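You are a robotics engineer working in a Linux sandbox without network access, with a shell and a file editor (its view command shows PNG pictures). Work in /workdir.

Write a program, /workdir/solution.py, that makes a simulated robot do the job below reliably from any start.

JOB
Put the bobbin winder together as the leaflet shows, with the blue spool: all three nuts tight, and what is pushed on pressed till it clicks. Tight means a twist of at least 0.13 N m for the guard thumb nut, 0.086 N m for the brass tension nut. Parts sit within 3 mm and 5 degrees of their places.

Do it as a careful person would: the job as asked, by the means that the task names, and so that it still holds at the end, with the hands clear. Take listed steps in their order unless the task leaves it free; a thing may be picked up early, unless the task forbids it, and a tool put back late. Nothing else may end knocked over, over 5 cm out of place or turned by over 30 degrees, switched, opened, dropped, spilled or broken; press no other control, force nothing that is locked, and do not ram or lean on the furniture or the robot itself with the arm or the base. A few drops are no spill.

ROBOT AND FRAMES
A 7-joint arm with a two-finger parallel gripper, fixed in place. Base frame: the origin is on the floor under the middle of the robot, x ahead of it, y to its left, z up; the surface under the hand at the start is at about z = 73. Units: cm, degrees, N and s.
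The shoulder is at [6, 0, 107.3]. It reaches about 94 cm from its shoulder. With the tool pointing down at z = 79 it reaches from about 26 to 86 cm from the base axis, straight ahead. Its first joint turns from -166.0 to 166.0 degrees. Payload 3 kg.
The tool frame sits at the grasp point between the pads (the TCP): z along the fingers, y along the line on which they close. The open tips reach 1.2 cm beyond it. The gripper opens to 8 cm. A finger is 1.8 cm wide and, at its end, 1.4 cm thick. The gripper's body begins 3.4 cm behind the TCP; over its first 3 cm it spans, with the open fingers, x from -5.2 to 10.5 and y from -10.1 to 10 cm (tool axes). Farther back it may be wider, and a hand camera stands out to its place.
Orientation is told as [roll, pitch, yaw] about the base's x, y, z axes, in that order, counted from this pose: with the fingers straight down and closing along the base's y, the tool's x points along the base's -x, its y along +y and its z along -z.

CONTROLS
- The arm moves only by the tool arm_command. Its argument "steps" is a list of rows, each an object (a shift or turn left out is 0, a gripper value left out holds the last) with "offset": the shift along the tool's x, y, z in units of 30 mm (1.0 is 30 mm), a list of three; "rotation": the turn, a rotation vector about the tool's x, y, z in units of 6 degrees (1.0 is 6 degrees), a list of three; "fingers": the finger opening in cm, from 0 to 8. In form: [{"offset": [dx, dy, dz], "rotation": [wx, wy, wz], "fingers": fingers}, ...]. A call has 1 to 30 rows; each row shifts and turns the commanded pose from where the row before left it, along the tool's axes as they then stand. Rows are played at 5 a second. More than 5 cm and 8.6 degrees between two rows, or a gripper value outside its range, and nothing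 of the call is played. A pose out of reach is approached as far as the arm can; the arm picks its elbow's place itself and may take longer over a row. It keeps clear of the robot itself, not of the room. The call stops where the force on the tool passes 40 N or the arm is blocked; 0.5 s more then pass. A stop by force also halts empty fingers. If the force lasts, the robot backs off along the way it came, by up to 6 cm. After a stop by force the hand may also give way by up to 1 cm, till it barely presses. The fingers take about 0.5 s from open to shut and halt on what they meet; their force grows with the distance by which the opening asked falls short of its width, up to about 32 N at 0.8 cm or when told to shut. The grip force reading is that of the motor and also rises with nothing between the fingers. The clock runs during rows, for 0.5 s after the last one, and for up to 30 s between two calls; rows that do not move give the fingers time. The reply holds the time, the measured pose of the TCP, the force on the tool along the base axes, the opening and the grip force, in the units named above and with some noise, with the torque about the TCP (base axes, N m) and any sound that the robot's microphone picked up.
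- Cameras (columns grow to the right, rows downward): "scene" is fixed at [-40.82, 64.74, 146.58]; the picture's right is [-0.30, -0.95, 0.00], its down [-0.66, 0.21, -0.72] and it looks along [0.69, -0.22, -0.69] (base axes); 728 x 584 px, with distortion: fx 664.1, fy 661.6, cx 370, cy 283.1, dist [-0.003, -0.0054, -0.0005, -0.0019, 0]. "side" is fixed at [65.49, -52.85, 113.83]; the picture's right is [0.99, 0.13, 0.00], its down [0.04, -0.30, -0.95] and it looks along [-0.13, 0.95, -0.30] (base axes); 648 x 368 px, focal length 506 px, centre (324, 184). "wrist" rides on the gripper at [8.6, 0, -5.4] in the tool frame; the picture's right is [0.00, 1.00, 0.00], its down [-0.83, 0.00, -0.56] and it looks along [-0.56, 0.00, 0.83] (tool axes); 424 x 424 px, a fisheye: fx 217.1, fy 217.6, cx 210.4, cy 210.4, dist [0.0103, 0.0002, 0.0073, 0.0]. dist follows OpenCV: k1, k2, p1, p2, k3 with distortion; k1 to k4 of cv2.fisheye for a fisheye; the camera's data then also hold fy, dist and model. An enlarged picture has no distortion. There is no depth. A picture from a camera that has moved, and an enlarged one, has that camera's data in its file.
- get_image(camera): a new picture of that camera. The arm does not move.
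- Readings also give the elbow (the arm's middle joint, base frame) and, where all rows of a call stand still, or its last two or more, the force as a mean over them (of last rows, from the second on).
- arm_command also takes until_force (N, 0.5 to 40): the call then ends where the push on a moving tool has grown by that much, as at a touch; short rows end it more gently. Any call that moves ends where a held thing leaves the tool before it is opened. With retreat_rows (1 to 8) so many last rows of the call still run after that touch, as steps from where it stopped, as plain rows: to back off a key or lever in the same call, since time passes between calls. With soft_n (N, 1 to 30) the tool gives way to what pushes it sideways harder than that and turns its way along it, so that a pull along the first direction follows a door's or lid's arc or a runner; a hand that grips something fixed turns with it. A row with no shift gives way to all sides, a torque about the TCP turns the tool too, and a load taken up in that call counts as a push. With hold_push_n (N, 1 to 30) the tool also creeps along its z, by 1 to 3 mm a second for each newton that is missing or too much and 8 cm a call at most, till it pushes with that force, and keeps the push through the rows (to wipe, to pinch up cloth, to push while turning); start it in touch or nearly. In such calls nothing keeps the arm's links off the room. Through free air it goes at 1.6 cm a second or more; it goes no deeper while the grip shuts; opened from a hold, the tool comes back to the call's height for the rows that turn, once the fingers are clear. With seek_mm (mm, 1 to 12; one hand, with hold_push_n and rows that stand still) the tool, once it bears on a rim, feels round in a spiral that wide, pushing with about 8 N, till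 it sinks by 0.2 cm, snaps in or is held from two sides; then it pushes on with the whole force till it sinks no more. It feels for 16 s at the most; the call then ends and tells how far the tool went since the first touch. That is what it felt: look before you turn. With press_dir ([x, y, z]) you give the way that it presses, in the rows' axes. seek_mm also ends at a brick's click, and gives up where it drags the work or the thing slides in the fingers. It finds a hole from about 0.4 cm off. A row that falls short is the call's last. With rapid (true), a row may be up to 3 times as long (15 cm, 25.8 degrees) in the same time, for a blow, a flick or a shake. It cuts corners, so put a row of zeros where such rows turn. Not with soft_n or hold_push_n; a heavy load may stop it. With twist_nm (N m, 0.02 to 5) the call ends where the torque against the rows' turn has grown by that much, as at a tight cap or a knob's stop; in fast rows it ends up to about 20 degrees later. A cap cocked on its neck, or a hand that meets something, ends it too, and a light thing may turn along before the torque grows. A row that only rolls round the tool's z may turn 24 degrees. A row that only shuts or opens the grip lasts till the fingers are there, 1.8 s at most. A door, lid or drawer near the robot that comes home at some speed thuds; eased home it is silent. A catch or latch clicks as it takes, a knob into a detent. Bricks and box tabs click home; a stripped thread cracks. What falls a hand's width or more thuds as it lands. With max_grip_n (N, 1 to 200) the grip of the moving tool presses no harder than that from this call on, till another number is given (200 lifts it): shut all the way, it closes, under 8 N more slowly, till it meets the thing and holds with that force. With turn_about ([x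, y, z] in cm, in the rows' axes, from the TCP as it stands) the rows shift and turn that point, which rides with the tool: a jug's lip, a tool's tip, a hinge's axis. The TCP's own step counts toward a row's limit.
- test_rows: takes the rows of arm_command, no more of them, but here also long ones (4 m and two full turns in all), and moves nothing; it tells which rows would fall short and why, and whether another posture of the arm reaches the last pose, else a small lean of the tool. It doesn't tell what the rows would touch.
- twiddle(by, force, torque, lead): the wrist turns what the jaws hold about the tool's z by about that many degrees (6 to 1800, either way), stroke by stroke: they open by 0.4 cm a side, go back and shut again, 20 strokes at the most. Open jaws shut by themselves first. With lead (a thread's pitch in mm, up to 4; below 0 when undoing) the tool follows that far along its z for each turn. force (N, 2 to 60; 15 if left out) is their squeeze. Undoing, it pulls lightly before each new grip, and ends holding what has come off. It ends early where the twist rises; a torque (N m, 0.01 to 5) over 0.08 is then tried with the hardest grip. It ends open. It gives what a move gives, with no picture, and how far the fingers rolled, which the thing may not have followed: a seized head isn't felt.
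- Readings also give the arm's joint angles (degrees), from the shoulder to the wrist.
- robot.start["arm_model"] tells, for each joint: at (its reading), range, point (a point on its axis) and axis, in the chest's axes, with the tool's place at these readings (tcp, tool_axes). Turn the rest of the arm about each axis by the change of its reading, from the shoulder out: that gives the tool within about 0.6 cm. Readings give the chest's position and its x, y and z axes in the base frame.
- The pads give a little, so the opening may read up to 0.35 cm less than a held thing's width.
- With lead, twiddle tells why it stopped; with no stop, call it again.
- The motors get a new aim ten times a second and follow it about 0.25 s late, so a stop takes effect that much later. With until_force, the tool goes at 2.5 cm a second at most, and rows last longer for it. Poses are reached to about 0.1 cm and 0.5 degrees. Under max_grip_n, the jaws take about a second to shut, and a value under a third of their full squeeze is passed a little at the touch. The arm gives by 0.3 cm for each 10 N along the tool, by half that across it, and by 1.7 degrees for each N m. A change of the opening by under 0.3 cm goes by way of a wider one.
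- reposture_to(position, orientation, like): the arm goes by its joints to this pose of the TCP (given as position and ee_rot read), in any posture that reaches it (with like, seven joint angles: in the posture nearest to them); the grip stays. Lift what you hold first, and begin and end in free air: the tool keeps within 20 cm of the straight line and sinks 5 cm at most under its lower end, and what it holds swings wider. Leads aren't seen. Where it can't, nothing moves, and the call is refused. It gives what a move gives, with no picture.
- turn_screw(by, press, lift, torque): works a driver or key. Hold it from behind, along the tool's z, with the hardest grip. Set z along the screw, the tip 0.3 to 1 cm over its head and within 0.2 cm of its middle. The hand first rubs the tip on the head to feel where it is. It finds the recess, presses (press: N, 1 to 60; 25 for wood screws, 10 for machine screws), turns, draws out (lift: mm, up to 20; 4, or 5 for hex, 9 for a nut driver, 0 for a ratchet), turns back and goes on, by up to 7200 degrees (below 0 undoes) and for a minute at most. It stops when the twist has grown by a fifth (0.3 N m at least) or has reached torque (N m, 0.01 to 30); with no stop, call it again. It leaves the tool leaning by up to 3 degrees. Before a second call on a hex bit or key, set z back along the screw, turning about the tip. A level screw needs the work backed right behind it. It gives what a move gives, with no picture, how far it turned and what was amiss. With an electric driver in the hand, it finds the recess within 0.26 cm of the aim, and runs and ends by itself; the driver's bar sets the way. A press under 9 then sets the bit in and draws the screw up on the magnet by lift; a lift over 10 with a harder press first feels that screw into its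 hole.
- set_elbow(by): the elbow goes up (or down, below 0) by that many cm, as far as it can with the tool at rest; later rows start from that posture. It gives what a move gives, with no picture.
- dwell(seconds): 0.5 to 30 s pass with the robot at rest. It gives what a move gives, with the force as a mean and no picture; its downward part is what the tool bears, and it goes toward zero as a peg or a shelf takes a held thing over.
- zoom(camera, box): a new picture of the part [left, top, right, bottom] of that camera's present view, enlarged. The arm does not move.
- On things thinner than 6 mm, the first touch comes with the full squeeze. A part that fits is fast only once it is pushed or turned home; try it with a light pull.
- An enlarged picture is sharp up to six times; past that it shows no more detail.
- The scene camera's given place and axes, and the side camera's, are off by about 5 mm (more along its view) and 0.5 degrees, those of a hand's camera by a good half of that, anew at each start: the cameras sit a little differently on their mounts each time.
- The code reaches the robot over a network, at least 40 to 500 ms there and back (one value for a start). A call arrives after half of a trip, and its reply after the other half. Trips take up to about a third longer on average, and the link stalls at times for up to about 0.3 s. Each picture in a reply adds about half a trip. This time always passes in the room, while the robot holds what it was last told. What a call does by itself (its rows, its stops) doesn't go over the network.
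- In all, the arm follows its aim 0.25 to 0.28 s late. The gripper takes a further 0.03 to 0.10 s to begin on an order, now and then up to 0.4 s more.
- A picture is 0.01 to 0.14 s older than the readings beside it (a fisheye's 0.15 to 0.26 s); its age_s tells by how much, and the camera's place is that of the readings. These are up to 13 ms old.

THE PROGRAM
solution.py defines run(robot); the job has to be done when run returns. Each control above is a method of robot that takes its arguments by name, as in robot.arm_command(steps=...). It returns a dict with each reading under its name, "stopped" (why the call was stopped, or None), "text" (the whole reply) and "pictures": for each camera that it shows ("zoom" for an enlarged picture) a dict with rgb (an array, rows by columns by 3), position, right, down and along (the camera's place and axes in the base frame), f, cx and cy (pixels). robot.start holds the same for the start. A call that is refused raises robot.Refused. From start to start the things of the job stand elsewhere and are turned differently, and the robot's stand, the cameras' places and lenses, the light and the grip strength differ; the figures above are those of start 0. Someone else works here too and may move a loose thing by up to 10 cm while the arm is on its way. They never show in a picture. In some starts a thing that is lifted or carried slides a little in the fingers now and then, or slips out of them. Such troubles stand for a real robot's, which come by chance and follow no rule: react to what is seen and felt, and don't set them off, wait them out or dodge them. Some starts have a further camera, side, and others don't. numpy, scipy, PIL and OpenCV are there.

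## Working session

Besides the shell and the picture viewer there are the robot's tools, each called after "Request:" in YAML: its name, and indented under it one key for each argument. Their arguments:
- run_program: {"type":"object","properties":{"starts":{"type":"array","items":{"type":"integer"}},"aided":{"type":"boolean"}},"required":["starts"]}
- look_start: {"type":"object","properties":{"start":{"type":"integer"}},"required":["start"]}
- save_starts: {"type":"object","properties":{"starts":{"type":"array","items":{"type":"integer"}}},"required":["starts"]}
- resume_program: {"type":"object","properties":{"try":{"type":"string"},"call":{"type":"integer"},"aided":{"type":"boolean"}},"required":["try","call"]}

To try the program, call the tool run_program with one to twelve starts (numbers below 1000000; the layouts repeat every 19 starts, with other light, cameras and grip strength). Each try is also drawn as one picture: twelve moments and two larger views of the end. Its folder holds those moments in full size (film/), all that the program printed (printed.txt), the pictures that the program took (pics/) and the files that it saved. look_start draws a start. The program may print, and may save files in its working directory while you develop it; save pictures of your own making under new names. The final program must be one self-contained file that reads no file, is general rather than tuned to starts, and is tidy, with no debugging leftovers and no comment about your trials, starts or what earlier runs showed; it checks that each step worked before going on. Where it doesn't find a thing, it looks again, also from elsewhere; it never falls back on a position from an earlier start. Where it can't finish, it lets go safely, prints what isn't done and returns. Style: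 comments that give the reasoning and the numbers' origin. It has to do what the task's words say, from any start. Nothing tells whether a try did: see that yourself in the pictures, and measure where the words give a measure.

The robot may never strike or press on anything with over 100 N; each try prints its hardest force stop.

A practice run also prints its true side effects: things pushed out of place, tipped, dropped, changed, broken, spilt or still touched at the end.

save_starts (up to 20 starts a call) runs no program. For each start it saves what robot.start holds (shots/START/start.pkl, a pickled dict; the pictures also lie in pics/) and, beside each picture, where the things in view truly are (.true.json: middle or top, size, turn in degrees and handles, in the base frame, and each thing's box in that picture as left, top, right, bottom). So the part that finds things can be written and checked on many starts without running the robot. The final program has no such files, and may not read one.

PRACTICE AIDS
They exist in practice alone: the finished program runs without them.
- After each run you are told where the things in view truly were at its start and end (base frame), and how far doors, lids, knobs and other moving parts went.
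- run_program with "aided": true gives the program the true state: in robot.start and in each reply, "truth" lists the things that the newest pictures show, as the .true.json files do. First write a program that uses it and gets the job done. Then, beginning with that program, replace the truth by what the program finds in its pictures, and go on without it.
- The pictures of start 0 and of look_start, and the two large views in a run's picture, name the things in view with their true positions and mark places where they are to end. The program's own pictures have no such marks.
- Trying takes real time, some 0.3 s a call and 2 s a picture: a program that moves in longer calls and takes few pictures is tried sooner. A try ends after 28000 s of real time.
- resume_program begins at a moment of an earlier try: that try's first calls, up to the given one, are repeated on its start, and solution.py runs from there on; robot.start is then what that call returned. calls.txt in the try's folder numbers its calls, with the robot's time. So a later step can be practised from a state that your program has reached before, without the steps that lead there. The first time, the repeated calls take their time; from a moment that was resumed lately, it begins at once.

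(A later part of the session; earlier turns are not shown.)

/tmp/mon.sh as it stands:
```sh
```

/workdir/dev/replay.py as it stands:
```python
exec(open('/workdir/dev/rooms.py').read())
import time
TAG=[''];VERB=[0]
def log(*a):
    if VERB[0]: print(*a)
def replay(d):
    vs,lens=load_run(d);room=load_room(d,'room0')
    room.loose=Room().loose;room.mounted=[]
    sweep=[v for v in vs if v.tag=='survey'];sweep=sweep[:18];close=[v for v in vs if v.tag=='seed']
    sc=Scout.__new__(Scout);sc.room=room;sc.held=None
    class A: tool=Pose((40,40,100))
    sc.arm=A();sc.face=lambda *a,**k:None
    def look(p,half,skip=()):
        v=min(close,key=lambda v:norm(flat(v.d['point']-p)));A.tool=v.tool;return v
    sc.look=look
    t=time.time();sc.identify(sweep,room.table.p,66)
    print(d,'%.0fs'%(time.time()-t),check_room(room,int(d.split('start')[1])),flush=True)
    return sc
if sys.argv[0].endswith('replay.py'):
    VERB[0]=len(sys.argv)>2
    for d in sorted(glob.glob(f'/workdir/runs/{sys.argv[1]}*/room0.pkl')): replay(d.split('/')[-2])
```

```bash
cd /workdir && cat src/k_hands.py src/l_job.py
```

```text
# ----------------------------------------------------------------------------------------------
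# Taking parts, and putting them down or in.
# ----------------------------------------------------------------------------------------------

SEEN = 0.45         # the agreement of a part that is where it is thought to be; bare wood gives about 0.15
GIVE = 0.03         # how far the arm gives for each newton along the tool, as the task says


def best_fit(views, shape, starts, freedom, reach):
    """(agreement with the newest view, pose) of the best fit from several starts; the first wins a near tie."""
    fits = [fit(views, shape, start, freedom, reach) for start in starts]
    marks = [agreement(views, shape, pose)[0] for pose in fits]
    best = fits[int(np.argmax(np.array(marks) + 0.03 * (np.arange(len(marks)) == 0)))]
    return agreement(views[-1:], shape, best)[0], best


class Hands(Scout):

    def ease(self, goal, step=1.0, force=6.0, **options):
        """A careful straight move through what should be free air."""
        stopped = self.arm.line(goal, step, until_force=force, **options)
        if stopped and norm(self.arm.tool.p - goal.p) > 0.35 or self.dropped():
            raise Stuck(f'the hand did not get through ({stopped})')

    def dropped(self):
        return self.held is not None and self.arm.gap < 0.15

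    def let_go(self, pushing=0.0):
        """Takes the push off and opens the fingers. The thing is loose from then on."""
        arm, thing = self.arm, self.held
        thing.pose, self.held = arm.tool * thing.pose, None
        self.room.loose.append(thing)
        if pushing:
            arm.line(arm.aim.shifted(Z * GIVE * pushing))
        arm.follow([], max(arm.gap + 0.2, thing.kind.width) + RELEASE, rest=2)

    def measure(self, thing, views):
        """Fits a loose part anew. One that stands flat has a known height, which sharpens the rest."""
        room, kind, pose = self.room, thing.kind, thing.pose
        footing = min([room.ground(pose.p), *(perch.p[2] for perch in room.perches(kind) if norm(perch.p - pose.p) < 0.5)],
                      key=lambda z: abs(z - pose.p[2]))
        freedom = SETTLING if pose.tilt > 45 else LEANING
        if pose.tilt < 2.5 and abs(footing - pose.p[2]) < 0.2:
            pose, freedom = standing(flat(pose.p) + Z * footing, pose.yaw), RESTING
            del views[:-1]
        mark, pose = best_fit(views, kind.shape, spins(kind, pose), freedom, 0.3)
        log('MEASURE', kind.name, desc(pose), 'moved', pose.p - thing.pose.p, mark)
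        if mark < SEEN:
            del views[:-1]
            mark, pose = recognise([Evidence(views[0], room, [thing])], room, [kind], thing.middle).get(kind, (0.0, None))
            log('RECOGNISE', mark, pose and desc(pose))
            if mark < LIKELY:
                thing.lost = True
                raise Stuck(f'the {kind.name} is not where it was')
        thing.pose = pose

    def pick(self, thing, move):
        """Comes down on a part in two stages, looking at each, since it may have been moved meanwhile."""
        arm, room, grip, views = self.arm, self.room, move.grip, []
        thing.pose = move.pose
        _, tool, opening = take(room, thing, grip)
        self.go(tool.shifted(Z * 10), opening, rest=4)
        for next_height, rest in ((4.5, 4), (1.5, 1)):
            TAG[0] = 'pick'
            views.append(self.look(thing.middle, thing.shape.size + 1.0, [thing]))
            self.measure(thing, views)
            taken = take(room, thing, grip)
            if taken is None or norm(taken[1].p - tool.p) > 1.5 or norm(turn_vector(taken[1].R @ tool.R.T)) > 15:
                raise Stuck(f'the {thing.kind.name} lies otherwise than it seemed to')
            _, tool, opening = taken
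            arm.line(tool.shifted(Z * (arm.aim.p[2] - tool.p[2])), fingers=opening)
            self.ease(tool.shifted(Z * next_height), 1.5, rest=rest)
        self.ease(tool, 0.5, rest=1)
        if pad_cover(thing, grip, tool) < 0.36:     # a thin part on the ground: feel for the ground
            if arm.line(tool.shifted(-Z * 0.35), 0.05, until_force=2.0):
                arm.line(arm.aim.shifted(Z * 0.08))
        before = arm.tool
        arm.follow([], 0.0, rest=2)
        width = bare_grip(thing, grip)[1]
        log('GRIP', thing.kind.name, arm.gap, width, arm.reading['grip_force'], 'miss', before.p - tool.p, arm.tool.p - before.p)
        # The pads give by up to 0.35 cm, and a skewed part turns between them.
        if not (0.15 if move.rough else max(0.15, width - 0.55)) < arm.gap < width + 0.3:
            arm.follow([], opening, rest=2)
            thing.lost = True
            raise Stuck(f'the fingers missed the {thing.kind.name}')
        thing.pose = before.inverse() * thing.pose if move.rough else gripped(thing, grip, before)
        room.loose.remove(thing)
        self.held = thing
        self.ease(arm.aim.shifted(Z * 3.0), force=15.0)

    def see_hold(self):
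        """Measures how the part sits in the fingers. It may have slid along itself or swung between the pads."""
        arm, thing = self.arm, self.held
        shape, prior = thing.shape, arm.tool * thing.pose
        TAG[0] = 'hold'
        view = self.look(prior(shape.middle), shape.size + 0.6, [thing])
        line, pivot = arm.tool.R[:, 1], prior(Z * thing.kind.pivot)
        starts = spins(thing.kind, prior)
        starts += [prior.shifted(-Z * by) for by in (0.3, 0.6, 1.0, -0.3)]
        starts += [prior.turned(line * by, pivot) for by in (-20, -10, 10, 20)]
        mark, pose = best_fit([view], shape, starts, FREE, 0.2)
        hold = arm.tool.inverse() * pose
        log('HOLD', thing.kind.name, hold(shape.middle) - thing.pose(shape.middle), turn_vector(swing(thing.pose.axis, hold.axis)), mark)
        if mark < SEEN:
            raise Stuck(f'the {thing.kind.name} is not in the fingers as it should be')
        # One picture tells distance and tilt only about as well as they were known before.
        middle, ray = pose(shape.middle), unit(pose(shape.middle) - view.camera.p)
        farther, tipped = (middle - prior(shape.middle)) @ ray, turn_vector(swing(prior.axis, pose.axis))
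        if abs(farther) < 0.3 and norm(tipped) < 4.0:
            pose = pose.turned(-tipped / 2, middle).shifted(-ray * farther / 2)
        thing.pose = arm.tool.inverse() * pose

    def placing(self, place, above):
        """The yaw of the best way to put the held part at a place that the arm reaches `above` it too."""
        for yaw, tool in placings(self.room, self.held, self.held.pose, place):
            legs = self.route(tool.shifted(Z * above))
            if legs and self.arm.reaches([*sum(legs, []), tool]):
                return yaw
        raise Stuck(f'the {self.held.kind.name} cannot be brought to its place as it is held')

    def tool_for(self, place, yaw):
        return place.turned(self.held, yaw) * self.held.pose.inverse()

    def line_up(self, place):
        """Brings the held part to just over its pin or hole. Both are measured from one stance, so what
        is left of the camera's error cancels. Returns the part's pose when home."""
        arm, room, thing = self.arm, self.room, self.held
        # The camera looks past the part's edge at about 50 degrees.
        low = place.depth + 1.0 + 0.8 * min(thing.shape.radius, 2.5)
        high = max(low, room.ceiling + 1.5 - thing.shape.lowest(place.pose))
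        yaw = self.placing(place, high)
        self.go(self.tool_for(place, yaw).shifted(Z * high), rest=4)
        shape, guide = place.guide
        if shape is not SOCKET:
            before = room.body
            self.see_body(place.pose.p)
            place.pose, guide = (room.body * before.inverse() * pose for pose in (place.pose, guide))
        self.ease(self.tool_for(place, yaw).shifted(Z * low), 1.5, rest=4)

        TAG[0] = 'guide'
        view = self.look(place.pose(Z * (place.depth - 0.5)), 7.0 if thing.kind.symmetry == 1 else 2.5, [BODY])
        view.blockers = [blocker for blocker in view.blockers if blocker[0] is not shape]
        seen = fit([view], shape, guide, (0.3, 0.3, 1e-4, 1e-3, 1e-3, 1e-3), 0.4 if shape is SOCKET else 0.15)
        mark, count = agreement([view], shape, seen)
        log('GUIDE', seen.p - guide.p, mark, count)
        if count >= 20 and mark > 0.3:
            place.pose = place.pose.shifted(seen.p - guide.p)
        place.guide = shape, guide
        self.see_hold()
        # The part's turn about itself is only known now, and a swung part needs the hand elsewhere.
        tools = dict(placings(room, thing, thing.pose, place))
        yaw = min(tools, key=lambda yaw: norm(turn_vector(tools[yaw].R @ arm.tool.R.T)), default=None)
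        if yaw is None or norm(turn_vector(tools[yaw].R @ arm.tool.R.T)) > 25:
            raise Stuck(f'the {thing.kind.name} sits otherwise in the fingers than it should')
        home = place.turned(thing, yaw)
        arm.line(tools[yaw].shifted(home.axis * low))
        for above in (1.0, 0.3):
            self.ease(tools[yaw].shifted(home.axis * (place.depth + above)), rest=2)
        log('MISS', (arm.tool * thing.pose).p - home(Z * (place.depth + 0.3)))
        return home

    def height(self, home):
        """How far the held part is from home, by the arm's readings."""
        return home.local((self.arm.tool * self.held.pose).p)[2]

    def push(self, home, force, rows=8, **options):
        self.arm.follow([], rest=rows, hold_push_n=force, press_dir=(-home.axis @ self.arm.tool.R).round(4).tolist(), **options)
        log('PUSH', force, self.height(home))
        if self.dropped():
            raise Stuck(f'the {self.held.kind.name} slipped out')

    def enter(self, home, depth, end):
        """Slides the held part down to `end` above home, giving way sideways so that the chamfer guides it.
        Says whether it is past the chamfer, which is 0.25 cm long at most."""
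        arm = self.arm

        def slide():
            goal = arm.aim.shifted(home.axis * (end - self.height(home)))
            arm.line(goal, 0.1 if depth < 2 else 0.2, until_force=3.0, soft_n=2.0)
            log('SLIDE', self.height(home))
            return self.height(home) < depth - 0.3

        if slide():
            return True
        self.push(home, 4.0, soft_n=2.0)
        if self.height(home) > depth - 0.3:
            self.push(home, 4.0, 2, seek_mm=3.0)
        return self.height(home) < depth - 0.3 and (self.height(home) < end + 1.0 or slide())

    def thread(self, place, end):
        """Gets the held part onto its pin or into its hole; returns its pose when home."""
        for tries_left in (2, 1, 0):
            try:
                home = self.line_up(place)
                if self.enter(home, place.depth, end):
                    return home
                self.ease(self.arm.aim.shifted(Z * 2.0), force=15.0)
                raise Stuck(f'the {self.held.kind.name} does not go in')
            except Stuck as why:
                log('THREAD', why)
                if not tries_left or self.dropped():
                    raise

    def set_down(self, place, rough):
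        """Puts the held part where the hand can take it anew."""
        arm, thing = self.arm, self.held
        if place.depth:     # let go above the ridge that would snap it in
            home = self.thread(place, 0.45)
            self.let_go()
            thing.pose = Pose(home(Z * 0.1), swing(thing.pose.axis, Z) @ thing.pose.R)
        else:
            yaw = self.placing(place, 3.0)
            self.go(self.tool_for(place, yaw).shifted(Z * 3.0), rest=4)
            if not rough:
                with contextlib.suppress(Stuck):
                    self.see_hold()
            self.lower(self.tool_for(place, yaw))
            if not rough:
                thing.pose = standing(flat(thing.pose.p) + Z * place.pose.p[2], thing.pose.yaw)
        self.ease(arm.aim.shifted(Z * 4.0), 1.5)

    def lower(self, tool):
        """Goes down to where the held part should touch the ground, on till it does, and lets go."""
        arm, thing = self.arm, self.held
        arm.line(tool.shifted(Z * (arm.aim.p[2] - tool.p[2])))
        if not arm.line(tool.shifted(Z * 0.5), 0.5, until_force=2.5):
            arm.line(tool.shifted(-Z * 1.0), 0.1, until_force=2.5)
        self.let_go(2.0)
        thing.lost = False

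    def put_aside(self):
        """Frees the hand of a part that could not be fitted, on the nearest open spot."""
        arm, room, thing = self.arm, self.room, self.held
        with supposing(thing, arm.tool * thing.pose):
            places = nearer_rests(room, thing, None)
        for place in places:
            with contextlib.suppress(Stuck):
                self.set_down(place, True)
            if self.held is None or self.dropped():
                break
        if self.held:
            self.let_go()
        thing.lost = True


# ----------------------------------------------------------------------------------------------
# The job.
# ----------------------------------------------------------------------------------------------

PITCH = 0.1         # the nuts' lead: they sink 0.62 cm in 6.2 turns
ATTEMPTS = 10       # for each step, counting the times that a part is set down for a better grip


class Fitter(Hands):

    def press(self, home):
        """Pushes harder and harder till the part clicks. The snaps take 3 to 14 N."""
        for force in (4.0, 7.0, 10.0, 13.0, 16.0, 20.0):
            for _ in range(4):
                before = self.height(home)
                if not self.arm.clicked:
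                    self.push(home, force, soft_n=2.0)
                if before - self.height(home) < 0.12:
                    break
            if self.arm.clicked:
                break
        return force

    def free_twists(self, nut, home):
        """The ends of the widest turn that the hand has room for over a nut."""
        hand = np.vstack([HAND, finger_skin(nut.kind.width + RELEASE) - 0.3 * Z])
        twists = np.arange(-100, 191, 10)
        free = [self.room.clearance(self.over(nut, home, twist, 0.0)(hand), [nut], 0.5) > 0.25 for twist in twists]
        runs = [[twist for twist, _ in run] for room, run in itertools.groupby(zip(twists, free), lambda t: t[1]) if room]
        widest = max(runs, key=len, default=[0])
        if widest[-1] - widest[0] < 80:
            raise Stuck('there is no room to turn the nut')
        return widest[0], widest[-1]

    @staticmethod
    def over(nut, home, twist, height):
        return hand_pose(home(Z * (height + nut.kind.tips + TIP)), azimuth(home.p) + twist)

    def screw(self, nut, home, torque):
        """Runs a nut down stroke by stroke, with the hand centred on the stud, and tightens it."""
        arm, (last, first) = self.arm, self.free_twists(nut, home)
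        height = max(0.0, home.local(nut.pose.p)[2] - 0.1)

        def twist():
            return wrap(arm.tool.yaw - 180 - azimuth(home.p), (first + last) / 2)

        def regrip():
            arm.follow([], nut.kind.width + RELEASE, rest=1)
            arm.line(self.over(nut, home, twist(), height))
            arm.roll(twist() - first)
            self.ease(self.over(nut, home, first, height), rest=1)
            arm.follow([], 0.0, rest=1)
            if abs(arm.gap - nut.kind.width) > 0.55:
                raise Stuck('the nut is not on its stud')

        turned = 0.0
        while turned < 10 * 360:
            regrip()
            stopped = arm.roll(first - last, twist_nm=0.05)
            log('STROKE', turned, twist(), height, arm.reading['wrist_torque'], stopped)
            turned += max(first - twist(), 30.0)
            height = max(0.0, height - PITCH * (first - twist()) / 360)
            if stopped and twist() - last < 80:
                regrip()
            if stopped and self.tighten(torque):
                break
        else:
            raise Stuck('the nut does not get tight')
        arm.follow([], nut.kind.width + RELEASE, rest=2)

    def tighten(self, torque):
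        """Turns on in steps of 5 degrees, each worth about 0.04 N m, till the wrist has felt well over the
        torque asked for. One reading scatters by 0.04 N m, so means are taken. Weak fingers slip before
        that, and then the hardest that they turned counts. Says False if the nut still runs free."""
        felt, hardest = [], 0.0
        while len(felt) < (16 if hardest > 0.05 else 10) and hardest < torque + 0.07:
            self.arm.roll(5.0)
            felt.append(self.arm.reading['wrist_torque'][2])
            hardest = max(hardest, sum(felt[-3:]) / 3)
        log('TIGHTEN', felt)
        return hardest >= torque + 0.07 or np.convolve(felt, np.ones(5) / 5).max() > torque + 0.02

    def see_seat(self, thing, step, home):
        """How far a part that was let go stands above its seat. Raises Stuck if it isn't on its pin at all."""
        shape = thing.shape
        TAG[0] = 'seat'
        view = self.look(home(shape.middle), shape.size + 1.2, [thing])
        starts = [home.shifted(home.axis * height) for height in np.arange(0, step.depth + step.short + 0.2, 0.3)]
        mark, pose = best_fit([view], shape, starts, (0.03, 0.03, 1.0, 1e-3, 1e-3, 20.0), 0.2)
        log('SEAT', thing.kind.name, home.local(pose.p), wrap(pose.yaw - home.yaw), mark)
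        thing.pose, thing.lost = pose, mark < SEEN
        if thing.lost:
            raise Stuck(f'the {thing.kind.name} is not on its pin')
        return home.local(pose.p)[2]

    def square(self, post, step, home, tool):
        """Turns the post in its hole till its eye faces as the leaflet shows."""
        arm = self.arm
        for _ in range(3):
            wrong = wrap(post.pose.yaw - self.room.body.yaw, 0.0, 180.0)
            log('NOTE post off by', wrong)
            if abs(wrong) < 2.0:
                return
            self.ease(tool, rest=1)
            arm.follow([], 0.0, rest=1)
            locked = arm.line(arm.aim.turned(-Z * wrong, home.p), twist_nm=0.15, rest=2)
            arm.follow([], post.kind.width + RELEASE, rest=2)
            self.ease(tool.shifted(Z * 4.5), 1.5, rest=4)
            self.see_seat(post, step, post.pose)
            if locked:
                return

    def see_rod(self, rod):
        """Measures which way the spool pin points, from two sides."""
        views = []
        for twist in (0, 90):
            self.face(rod.middle, 19.0, twist, skip=[rod])
            TAG[0] = 'rod'
            views.append(self.look(rod.middle, 5.0, [rod]))
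        rod.pose = fit(views, rod.shape, rod.pose, (0.3, 0.3, 0.1, 3.0, 3.0, 1e-3), 0.3)
        log('NOTE rod', desc(rod.pose), rod.pose.axis * 57.3, agreement(views, rod.shape, rod.pose))

    def mount(self, step):
        arm, room, thing = self.arm, self.room, self.held
        arm.clicked = False
        home, force = self.thread(seat(room, step), 0.0 if step.short else -0.3), 3.0
        if step.clicks:
            force = self.press(home)
        elif step.torque or self.height(home) > 0.25:
            force = 4.0
            self.push(home, force, soft_n=2.0)
        self.let_go(force)
        if step.torque:
            self.screw(thing, home, step.torque)
        tool, home = arm.aim, home * Pose(-Z * step.short)
        self.ease(tool.shifted(Z * 4.5), 1.5, rest=4)
        if abs(self.see_seat(thing, step, home)) > 0.2:
            raise Stuck(f'the {thing.kind.name} is not down on its seat')
        if step.clicks and not arm.clicked:
            raise Stuck(f'the {thing.kind.name} did not click')
        if thing.shape is POST:
            self.square(thing, step, home, tool)
        if thing.shape is SPOOL_PIN:
            self.see_rod(thing)
        room.loose.remove(thing)
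        thing.pose = Pose(step.seat.p, room.body.R.T @ thing.pose.R)
        room.mounted.append(thing)

    def within_range(self, move):
        """Whether the robot itself finds the poses of a move."""
        legs = self.route(move.tool.shifted(Z * 10))
        onward = arc(move.tool.shifted(Z * 10), move.there.shifted(Z * 8))
        return legs is not None and self.arm.reaches([*sum(legs, []), move.tool]) and \
            self.arm.reaches([*sum(legs, [])[3::4], *onward[3::4], move.there])

    def do(self, step):
        regripped = False
        for attempts_left in range(ATTEMPTS)[::-1]:
            try:
                thing = self.find(step.kind)
                move = best_move(self.room, thing, step, regripped, self.within_range)
                if move is None:
                    thing.lost = True       # so that it is looked at afresh
                    raise Stuck(f'there is no way to take the {step.kind.name} as it lies')
                log('MOVE', step.kind.name, desc(move.pose), 'r', radius(move.pose.p), move.grip, move.place and desc(move.place.pose), move.rough)
                self.pick(thing, move)
                if move.place is None:
                    return self.mount(step)
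                self.set_down(move.place, move.rough)
                regripped, thing.lost = True, move.rough
            except Stuck as why:
                log('STUCK', why)
                self.recover()
                if isinstance(why, Missing) or not attempts_left:
                    raise
        raise Stuck(f'the {step.kind.name} never came to lie so that it could be fitted')

    def recover(self):
        """Leaves the hand empty and off the work after an attempt that failed."""
        arm, thing = self.arm, self.held
        arm.follow([], rest=3)
        if self.dropped():
            self.let_go()
            thing.lost = True
        elif thing:
            self.put_aside()
        elif arm.reading['grip_force'] > 5.0:
            arm.follow([], arm.gap + 1.0, rest=2)

    def park(self):
        """Takes the hand up and back from the table."""
        direction = azimuth(self.arm.tool.p)
        self.go(hand_pose(flat(SHOULDER) + 50 * heading(direction) + Z * (self.room.level + 32), direction), 8.0)


def run(robot):
    fitter, done = Fitter(robot), 0
    try:
        fitter.survey()
        for step in STEPS:
            save_state(fitter, done)
            fitter.do(step)
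            done += 1
        print('The bobbin winder is put together.')
    except Stuck as why:
        print(f'Stopped because {why}. Not fitted: ' + ', '.join(step.kind.name for step in STEPS[done:]) + '.')
    with contextlib.suppress(Stuck):
        fitter.park()
```

```bash
cd /workdir && sed -i "s/sweep=\[v for v in vs if v.tag=='survey'\]/sweep=[v for v in vs if v.tag in ('','survey')]/" dev/replay.py && dev/build.sh dev/hooks.py && cat dev/weak.py dev/rooms.py dev/lib.py dev/digest.py; ls /tmp/*.sh; ps aux | head -20; free -m
```

```text
2269 solution.py
import sys,re
for l in sys.stdin:
    if not l.startswith('SEED'): print(l.strip());continue
    r=eval(l[l.index('[(') if '[(' in l else l.rindex('['):])
    if r and r[0][1]>.33 and (r[0][1]<.6 or len(r)>1 and r[0][1]-r[1][1]<.08): print(l[5:22],r[:2])
exec(open('/workdir/dev/data.py').read())
def load_room(d,name='room'):
    r=pickle.load(open(f'/workdir/runs/{d}/{name}.pkl','rb'));room=Room();P=lambda p:None if p is None else Pose(*p)
    room.level=r['level'];room.table,room.leaflet,room.body=P(r['table']),P(r['leaflet']),P(r['body']);room.boards=[P(b) for b in r['boards']]
    room.loose=[Thing(KINDS[k],P(p)) for k,p,l in r['loose']]
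    for t,(k,p,l) in zip(room.loose,r['loose']): t.lost=l
    room.mounted=[Thing(KINDS[k],P(p)) for k,p in r['mounted']];room.n=r['n']
    return room
def check_room(room,s):
    T=truth(s);out=[]
    for th in room.loose:
        if th.lost: out.append('LOST '+th.kind.name);continue
        c=[t for t in T if t['kind']==th.kind.name]
        if c:
            t=min(c,key=lambda t:norm(t['centre']-th.middle));e=norm(flat(t['centre']-th.middle));dz=th.middle[2]-room.level+73-t['centre'][2]
            dt=min(abs(th.pose.tilt-t['tilt']),abs(180-th.pose.tilt-t['tilt']) if th.kind.reversible else 999)
            if e>(.4 if t['tilt']<60 or th.kind.reversible else .8) or abs(dz)>.25 or dt>6: out.append('%s ERR %.1f dz %.1f tilt %d/%d'%(th.kind.name,e,dz,th.pose.tilt,t['tilt']))
    return '; '.join(out)
import glob,pickle,sys,os
for _f in sorted(glob.glob('/workdir/src/*.py')): exec(compile(open(_f).read(),_f,'exec'))
sys.path.insert(0,'/workdir/dev')
from mont import mont
def tool_of(r): return Pose(r['position'],Rotation.from_euler('xyz',r['ee_rot'],degrees=True).as_matrix()@TOOL_DOWN)
def old_views(run,start):
    st=pickle.load(open(f'/workdir/shots/{start}/start.pkl','rb'))
    lens=Lens(st['pictures']['wrist'],tool_of(st))
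    S=pickle.load(open(f'/workdir/runs/{run}/shots.pkl','rb'))
    return {s['name']:View(s,lens,8.0) for s in S if s['name']!='fish'},lens,S[0].get('truth')
def draw(view,items,k=2,crop=None):
    im=cv2.resize(view.rgb,None,fx=k,fy=k,interpolation=cv2.INTER_CUBIC)
    for shape,pose in items:
        _,uv,n=view.outline(shape,pose)
        for u in uv: cv2.circle(im,(int(round(((u[0]+.5)*k-.5)*4)),int(round(((u[1]+.5)*k-.5)*4))),3,(0,255,0),-1,cv2.LINE_AA,2)
    if crop is not None:
        c=(view.project(crop[0])*k).astype(int);h=int(crop[1]*view.scale(crop[0])*k)
        im=cv2.copyMakeBorder(im,h,h,h,h,cv2.BORDER_CONSTANT);c=np.clip(c,0,im.shape[0]-2*h-1)
        im=cv2.resize(im[c[1]:c[1]+2*h,c[0]:c[0]+2*h],(crop[2],crop[2]),interpolation=cv2.INTER_AREA)
    return im
np.set_printoptions(precision=3,suppress=True,linewidth=160)
def load_view(f,lens=None):
    d=pickle.load(open(f,'rb'));d['rgb']=cv2.imdecode(d['rgb'],1)
    if lens is None:
        lens=Lens.__new__(Lens);lens.given=Pose(*d['given']);lens.error=Pose(*d['error']);lens.wood=d.get('wood',np.zeros(2,np.float32))
    v=View(d,lens,d['gap']);v.d=d;v.tag=d['tag'];v.n=int(os.path.basename(f)[:4]);return v
def load_run(run):
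    fs=sorted(glob.glob(f'/workdir/runs/{run}/v/*.pkl'));lens=load_view(fs[-1]).lens
    return [load_view(f,lens) for f in fs],lens
import sys,re,glob,numpy as np
def nums(s): return [float(x) for x in re.findall(r'-?\d+\.?\d*(?:e-?\d+)?',s)]
for d in sorted(glob.glob('/workdir/runs/%s*'%sys.argv[1])):
    L=open(d+'/log.txt').read().split('\n');print('==',d.split('/')[-1]);step='';out=[];last=''
    def say(t):
        global last
        print('  ',('[%s]'%step) if step!=last else '   ',t[:230]);last=step
    for l in L:
        w=l.split(' ')[0];n=nums(l)
        if w=='STEP': step=' '.join(l.split(' t ')[0].split(' ')[1:])
        elif w in('STUCK','THREAD','RECOGNISE','NOTE'): say(l)
        elif w=='REVIEW' and 'None' not in l and n[-1]<.3: say(l)
        elif w=='MOVE' and not l.endswith('None False'): say(re.sub(r'np\.\w+|\.\d{3,}','',l))
        elif w=='TIGHTEN' and (np.median(n[-3:])<.17 or len(n)>12 or max(n)>.36): say(l)
        elif w=='MEASURE' and (n[-1]<.5 or np.linalg.norm(n[-4:-1])>.35): say(l)
        elif w=='HOLD' and (n[-1]<.55 or np.linalg.norm(n[-7:-4])>.25 or np.linalg.norm(n[-4:-1])>3.5): say(l)
        elif w=='GUIDE' and (n[-2]<.4 or n[-1]<25 or np.linalg.norm(n[:3])>.15): say(l)
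        elif w=='BODY' and (n[-2]<.5 or n[-1]<150 or np.linalg.norm(n[:3])>.2 or abs(n[3])>.4): say(l)
        elif w=='SEAT' and (n[-1]<.6 or abs(n[-3])>.13 or np.linalg.norm(n[-5:-3])>.2): say(l)
        elif l.startswith('   #'):
            if 'seek_mm' in l: say('SEEK '+l[l.rfind('gap'):])
            elif 'test False' in l: pass
            elif re.search(r'left the tool|leaves|thud|crack|pop|blocked|40 N|short|slip',l): say(l.split('mv')[0].strip()+' '+l[l.find('F ['):])
    print('   end:',step,'|',[l for l in L if l.startswith('   #') and 't=' in l][-1].split('mv')[0].strip(),open(d+'/printed.txt').read()[-400:].strip() if glob.glob(d+'/printed.txt') else 'RUNNING')
/tmp/f.sh
/tmp/mon.sh
USER       PID %CPU %MEM    VSZ   RSS TTY      STAT START   TIME COMMAND
root         1  0.2  0.2  63512 12056 ?        S<Ll 17:24   0:30 /process_api --firecracker-init --addr 0.0.0.0:2024 --max-ws-buffer-size 32768 --block-local-connections --log-vsock-port 5002 --control-vsock-port 5001 --listen-vsock-port 2024 --tcp-readiness-only --auth-required
root         2  0.0  0.0      0     0 ?        S    17:24   0:00 [kthreadd]
root         3  0.0  0.0      0     0 ?        S    17:24   0:00 [pool_workqueue_release]
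root         4  0.0  0.0      0     0 ?        I<   17:24   0:00 [kworker/R-rcu_gp]
root         5  0.0  0.0      0     0 ?        I<   17:24   0:00 [kworker/R-sync_wq]
root         6  0.0  0.0      0     0 ?        I<   17:24   0:00 [kworker/R-kvfree_rcu_reclaim]
root         7  0.0  0.0      0     0 ?        I<   17:24   0:00 [kworker/R-slub_flushwq]
root         8  0.0  0.0      0     0 ?        I<   17:24   0:00 [kworker/R-netns]
root        10  0.0  0.0      0     0 ?        I<   17:24   0:00 [kworker/0:0H-events_highpri]
root        13  0.0  0.0      0     0 ?        I<   17:24   0:00 [kworker/R-mm_percpu_wq]
root        14  0.0  0.0      0     0 ?        S    17:24   0:00 [ksoftirqd/0]
root        15  0.0  0.0      0     0 ?        I    17:24   0:00 [rcu_preempt]
root        16  0.0  0.0      0     0 ?        S    17:24   0:00 [rcu_exp_par_gp_kthread_worker/0]
root        17  0.0  0.0      0     0 ?        S    17:24   0:00 [rcu_exp_gp_kthread_worker]
root        18  0.0  0.0      0     0 ?        S    17:24   0:00 [migration/0]
root        19  0.0  0.0      0     0 ?        I<   17:24   0:00 [kworker/R-vmap_drain]
root        20  0.0  0.0      0     0 ?        I<   17:24   0:00 [kworker/R-vmap_drain_helpers]
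root        21  0.0  0.0      0     0 ?        S    17:24   0:00 [cpuhp/0]
root        22  0.0  0.0      0     0 ?        S    17:24   0:00 [cpuhp/1]
               total        used        free      shared  buff/cache   available
Mem:            3987         370        3283          13         564        3617
Swap:              0           0           0
```

```bash
cd /workdir && /usr/bin/time -v python3 dev/replay.py 018_start1 2>&1 | egrep "018|Maximum res|Elapsed"
```

```text
(no output)
```

```bash
cd /workdir && cat /tmp/mon.sh; ps aux | grep -v '\[' | head; dmesg 2>/dev/null | tail -20; python3 dev/replay.py 018_start1 2>&1 | tail
```

```text
USER       PID %CPU %MEM    VSZ   RSS TTY      STAT START   TIME COMMAND
root         1  0.2  0.2  63512 12064 ?        S<Ll 17:24   0:30 /process_api --firecracker-init --addr 0.0.0.0:2024 --max-ws-buffer-size 32768 --block-local-connections --log-vsock-port 5002 --control-vsock-port 5001 --listen-vsock-port 2024 --tcp-readiness-only --auth-required
agent      438  0.0  0.1   6240  5308 ?        Ss   17:24   0:00 bash /dev/fd/3
agent     5486  0.0  0.0   6240  3460 ?        S    21:19   0:00 bash /dev/fd/3
agent     5487  0.0  0.0   5980  3036 ?        S    21:19   0:00 bash /dev/fd/3
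agent     5490  0.0  0.1   7112  4220 ?        R    21:19   0:00 ps aux
agent     5492  0.0  0.0   5980  2592 ?        R    21:19   0:00 bash /dev/fd/3
018_start1 115s 
018_start11 104s 
018_start12 88s 
018_start14 75s 
```

```bash
cd /workdir && (setsid nohup bash /tmp/mon.sh >/dev/null 2>&1 &) ; sleep 2; cat /tmp/mon.log
```

```text
cat: /tmp/mon.log: No such file or directory
```

Request:
run_program:
  starts: [2,5,7,8,12]

```text
start 2: the program ran to its end; ended at 1298 s after 741 calls; force stops 0; side effects: none; picture: runs/019_start2/film.png
truly, at the start (base frame, cm): bobbin winder body middle [37.0, 32.8, 77.1], turned -130.0 degrees; drive wheel middle [68.7, 30.2, 75.4], turned -53.0 degrees; wheel guard middle [57.0, 25.0, 74.7], turned 13.0 degrees; tension disc middle [14.4, 46.2, 74.8], turned -45.0 degrees; tension disc middle [10.1, 50.4, 74.8], turned -45.0 degrees; tension spring middle [25.0, 40.6, 73.7], turned 123.0 degrees; felt pad middle [14.0, 60.0, 74.8], turned -45.0 degrees; tall blue spool middle [9.4, 81.8, 75.6], turned 129.0 degrees; motor pulley middle [56.9, 1.4, 74.4], turned 173.0 degrees; guard thumb nut middle [79.7, 28.4, 73.6], turned 173.0 degrees; guard thumb nut middle [43.6, 55.1, 73.6], turned -69.0 degrees; empty bobbin middle [59.8, 39.6, 73.5], turned 76.0 degrees; speed knob middle [52.3, 6.2, 74.7], turned 143.0 degrees; thread guide post middle [69.7, 21.4, 74.4], turned -30.0 degrees; brass tension nut middle [30.3, 62.2, 74.4], turned 70.0 degrees; spool pin middle [20.4, 53.6, 78.6], turned -45.0 degrees
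truly, at the end (base frame, cm): bobbin winder body middle [36.9, 32.8, 77.1], turned -130.0 degrees; drive wheel middle [35.3, 26.2, 79.3], turned -34.0 degrees; wheel guard middle [35.9, 27.0, 78.1], turned -130.0 degrees; tension disc middle [37.6, 40.0, 78.2], turned -58.0 degrees; tension disc middle [37.6, 40.2, 78.6], turned -85.0 degrees; tension spring middle [37.6, 40.1, 79.5], turned 54.0 degrees; felt pad middle [44.7, 37.5, 79.7], turned -71.0 degrees; tall blue spool middle [44.7, 37.5, 82.5], turned 104.0 degrees; motor pulley middle [37.6, 29.0, 78.0], turned 178.0 degrees; guard thumb nut middle [32.6, 23.1, 79.7], turned -111.0 degrees; guard thumb nut middle [39.2, 30.9, 79.7], turned -66.0 degrees; empty bobbin middle [35.3, 26.2, 80.6], turned 99.0 degrees; speed knob middle [28.9, 29.8, 78.3], turned 178.0 degrees; thread guide post middle [33.1, 35.3, 79.7], turned 50.0 degrees; brass tension nut middle [37.5, 40.1, 80.8], turned 35.0 degrees; spool pin middle [44.7, 37.4, 81.9], turned -77.0 degrees
The bobbin winder is put together.

start 5: the program ran to its end; ended at 1781 s after 1038 calls; force stops 0; side effects: none; picture: runs/019_start5/film.png
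truly, at the start (base frame, cm): bobbin winder body middle [53.6, 30.2, 77.1], turned -89.0 degrees; drive wheel middle [41.5, 19.5, 74.9], turned 22.0 degrees; wheel guard middle [61.7, 9.1, 74.7], turned 22.0 degrees; tension disc middle [40.9, 53.8, 74.8], turned -94.0 degrees; tension disc middle [41.3, 59.8, 74.8], turned -94.0 degrees; tension spring middle [66.3, 62.5, 74.5], turned -16.0 degrees; felt pad middle [51.1, 63.1, 74.8], turned -94.0 degrees; tall blue spool middle [65.9, 55.6, 76.4], turned -141.0 degrees; motor pulley middle [51.9, -11.5, 74.4], turned -176.0 degrees; guard thumb nut middle [62.5, -14.9, 73.6], turned -175.0 degrees; guard thumb nut middle [57.8, -1.9, 74.4], turned -58.0 degrees; empty bobbin middle [39.2, 34.6, 73.5], turned -35.0 degrees; speed knob middle [74.2, -8.0, 73.9], turned -131.0 degrees; thread guide post middle [62.8, -4.2, 74.4], turned -117.0 degrees; brass tension nut middle [59.5, 62.5, 74.4], turned 135.0 degrees; spool pin middle [50.4, 54.1, 78.6], turned -94.0 degrees
truly, at the end (base frame, cm): bobbin winder body middle [53.5, 30.2, 77.1], turned -89.0 degrees; drive wheel middle [56.6, 24.2, 79.3], turned 21.0 degrees; wheel guard middle [56.5, 25.2, 78.1], turned -90.0 degrees; tension disc middle [49.3, 36.1, 78.2], turned -136.0 degrees; tension disc middle [49.4, 36.2, 78.6], turned -125.0 degrees; tension spring middle [49.4, 36.2, 79.5], turned -49.0 degrees; felt pad middle [56.5, 38.7, 79.7], turned -88.0 degrees; tall blue spool middle [56.5, 38.7, 82.5], turned -161.0 degrees; motor pulley middle [56.6, 27.8, 78.0], turned 110.0 degrees; guard thumb nut middle [56.6, 20.1, 79.7], turned -170.0 degrees; guard thumb nut middle [56.5, 30.3, 79.7], turned -24.0 degrees; empty bobbin middle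 [56.6, 24.2, 80.6], turned -89.0 degrees; speed knob middle [49.4, 22.7, 78.3], turned -90.0 degrees; thread guide post middle [49.0, 29.7, 79.7], turned 95.0 degrees; brass tension nut middle [49.3, 36.2, 80.8], turned 118.0 degrees; spool pin middle [56.5, 38.7, 81.9], turned -109.0 degrees
The bobbin winder is put together.

start 7: the program ran to its end; ended at 1848 s after 1029 calls; force stops 0; side effects: none; picture: runs/019_start7/film.png
truly, at the start (base frame, cm): bobbin winder body middle [38.2, 39.5, 77.1], turned 32.0 degrees; drive wheel middle [68.6, 29.3, 75.7], turned -156.0 degrees; wheel guard middle [78.3, 9.9, 73.9], turned 43.0 degrees; tension disc middle [14.7, 52.3, 74.8], turned -45.0 degrees; tension disc middle [10.4, 56.6, 74.8], turned -45.0 degrees; tension spring middle [37.1, 81.2, 73.7], turned 1.0 degrees; felt pad middle [14.3, 66.1, 74.8], turned -45.0 degrees; tall blue spool middle [35.8, 72.5, 74.7], turned 138.0 degrees; motor pulley middle [58.9, 20.6, 74.4], turned 159.0 degrees; guard thumb nut middle [56.4, 30.0, 74.4], turned 131.0 degrees; guard thumb nut middle [63.4, -1.3, 73.6], turned 74.0 degrees; empty bobbin middle [61.4, 33.2, 74.3], turned -29.0 degrees; speed knob middle [75.1, 23.9, 74.7], turned -112.0 degrees; thread guide post middle [55.8, 37.1, 74.4], turned -89.0 degrees; brass tension nut middle [17.5, 69.7, 74.4], turned 40.0 degrees; spool pin middle [20.7, 59.8, 78.6], turned -45.0 degrees
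truly, at the end (base frame, cm): bobbin winder body middle [38.1, 39.4, 77.1], turned 32.0 degrees; drive wheel middle [41.7, 45.2, 79.3], turned -138.0 degrees; wheel guard middle [40.9, 44.7, 78.1], turned 32.0 degrees; tension disc middle [35.2, 32.7, 78.2], turned -82.0 degrees; tension disc middle [35.2, 32.8, 78.6], turned -104.0 degrees; tension spring middle [35.2, 32.8, 79.5], turned 155.0 degrees; felt pad middle [14.3, 66.1, 74.8], turned -45.0 degrees; tall blue spool middle [35.8, 72.5, 74.7], turned 138.0 degrees; motor pulley middle [38.7, 43.3, 78.0], turned 131.0 degrees; guard thumb nut middle [45.2, 47.3, 79.7], turned 97.0 degrees; guard thumb nut middle [36.6, 42.0, 79.7], turned 89.0 degrees; empty bobbin middle [41.7, 45.2, 80.6], turned -27.0 degrees; speed knob middle [46.7, 39.8, 78.3], turned -64.0 degrees; thread guide post middle [40.9, 35.9, 79.7], turned -149.0 degrees; brass tension nut middle [35.2, 32.7, 80.8], turned 62.0 degrees; spool pin middle [31.2, 53.3, 73.7], turned 8.0 degrees
Stopped because the spool pin never came to lie so that it could be fitted. Not fitted: spool pin, felt pad, blue spool, spool cap.

start 8: the program ran to its end; ended at 1295 s after 767 calls; force stops 0; side effects: none; picture: runs/019_start8/film.png
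truly, at the start (base frame, cm): bobbin winder body middle [43.0, 42.2, 77.1], turned -136.0 degrees; drive wheel middle [47.8, 24.6, 75.7], turned 62.0 degrees; wheel guard middle [84.0, 25.7, 73.9], turned 64.0 degrees; tension disc middle [14.6, 53.5, 74.8], turned -45.0 degrees; tension disc middle [10.3, 57.7, 74.8], turned -45.0 degrees; tension spring middle [22.9, 36.7, 73.7], turned -53.0 degrees; felt pad middle [14.1, 67.3, 74.8], turned -45.0 degrees; tall blue spool middle [33.1, 67.8, 76.4], turned 20.0 degrees; motor pulley middle [21.2, 46.9, 73.6], turned 45.0 degrees; guard thumb nut middle [24.0, 43.9, 73.6], turned -100.0 degrees; guard thumb nut middle [33.9, 56.2, 73.6], turned -117.0 degrees; empty bobbin middle [73.3, 43.0, 73.5], turned 81.0 degrees; speed knob middle [69.2, 16.4, 74.7], turned 65.0 degrees; thread guide post middle [55.0, 31.3, 74.4], turned -174.0 degrees; brass tension nut middle [-2.4, 68.8, 74.4], turned -9.0 degrees; spool pin middle [20.5, 61.0, 78.6], turned -45.0 degrees
truly, at the end (base frame, cm): bobbin winder body middle [42.9, 42.2, 77.1], turned -136.0 degrees; drive wheel middle [40.7, 35.8, 79.3], turned 75.0 degrees; wheel guard middle [41.3, 36.4, 78.1], turned -136.0 degrees; tension disc middle [44.3, 49.3, 78.2], turned -63.0 degrees; tension disc middle [44.4, 49.4, 78.6], turned -91.0 degrees; tension spring middle [44.4, 49.3, 79.5], turned -99.0 degrees; felt pad middle [51.1, 45.9, 79.7], turned -74.0 degrees; tall blue spool middle [51.1, 45.9, 82.5], turned -21.0 degrees; motor pulley middle [43.2, 38.3, 78.0], turned -23.0 degrees; guard thumb nut middle [37.7, 32.9, 79.7], turned -161.0 degrees; guard thumb nut middle [45.0, 40.0, 79.7], turned -162.0 degrees; empty bobbin middle [40.7,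 35.8, 80.6], turned 78.0 degrees; speed knob middle [34.6, 40.0, 78.3], turned 97.0 degrees; thread guide post middle [39.5, 45.1, 79.7], turned 43.0 degrees; brass tension nut middle [44.4, 49.4, 80.8], turned -67.0 degrees; spool pin middle [51.1, 45.9, 81.9], turned -72.0 degrees
The bobbin winder is put together.

start 12: the program ran to its end; ended at 1400 s after 749 calls; force stops 0; side effects: none; picture: runs/019_start12/film.png
truly, at the start (base frame, cm): bobbin winder body middle [38.1, 40.2, 77.1], turned 158.0 degrees; drive wheel middle [71.0, 3.3, 74.9], turned -47.0 degrees; wheel guard middle [46.3, 11.1, 74.7], turned -14.0 degrees; tension disc middle [14.4, 46.2, 74.8], turned -45.0 degrees; tension disc middle [10.1, 50.4, 74.8], turned -45.0 degrees; tension spring middle [0.3, 54.9, 74.5], turned -50.0 degrees; felt pad middle [14.0, 60.0, 74.8], turned -45.0 degrees; tall blue spool middle [-7.3, 64.2, 75.6], turned -163.0 degrees; motor pulley middle [66.9, -1.4, 73.6], turned -14.0 degrees; guard thumb nut middle [83.0, 12.6, 73.6], turned -87.0 degrees; guard thumb nut middle [53.3, 24.5, 74.4], turned 99.0 degrees; empty bobbin middle [66.5, 10.5, 74.3], turned -99.0 degrees; speed knob middle [70.4, 21.6, 74.7], turned 18.0 degrees; thread guide post middle [65.2, 17.1, 74.4], turned -179.0 degrees; brass tension nut middle [0.6, 62.6, 74.4], turned 5.0 degrees; spool pin middle [20.4, 53.6, 78.6], turned -45.0 degrees
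truly, at the end (base frame, cm): bobbin winder body middle [38.0, 40.1, 77.1], turned 158.0 degrees; drive wheel middle [31.3, 39.5, 79.3], turned 7.0 degrees; wheel guard middle [32.1, 39.3, 78.1], turned 159.0 degrees; tension disc middle [45.1, 41.7, 78.2], turned -40.0 degrees; tension disc middle [45.1, 41.8, 78.6], turned -68.0 degrees; tension spring middle [45.2, 41.8, 79.5], turned -88.0 degrees; felt pad middle [44.8, 34.3, 79.7], turned -81.0 degrees; tall blue spool middle [44.8, 34.2, 82.5], turned 130.0 degrees; motor pulley middle [34.6, 38.2, 78.0], turned 90.0 degrees; guard thumb nut middle [27.4, 41.0, 79.7], turned -69.0 degrees; guard thumb nut middle [36.9, 37.3, 79.7], turned 90.0 degrees; empty bobbin middle [31.3, 39.5, 80.6], turned -29.0 degrees; speed knob middle [32.6, 46.8, 78.3], turned 68.0 degrees; thread guide post middle [39.2, 44.5, 79.7], turned -16.0 degrees; brass tension nut middle [45.1, 41.8, 80.8], turned -57.0 degrees; spool pin middle [44.8, 34.3, 81.9], turned -81.0 degrees
The bobbin winder is put together.
```

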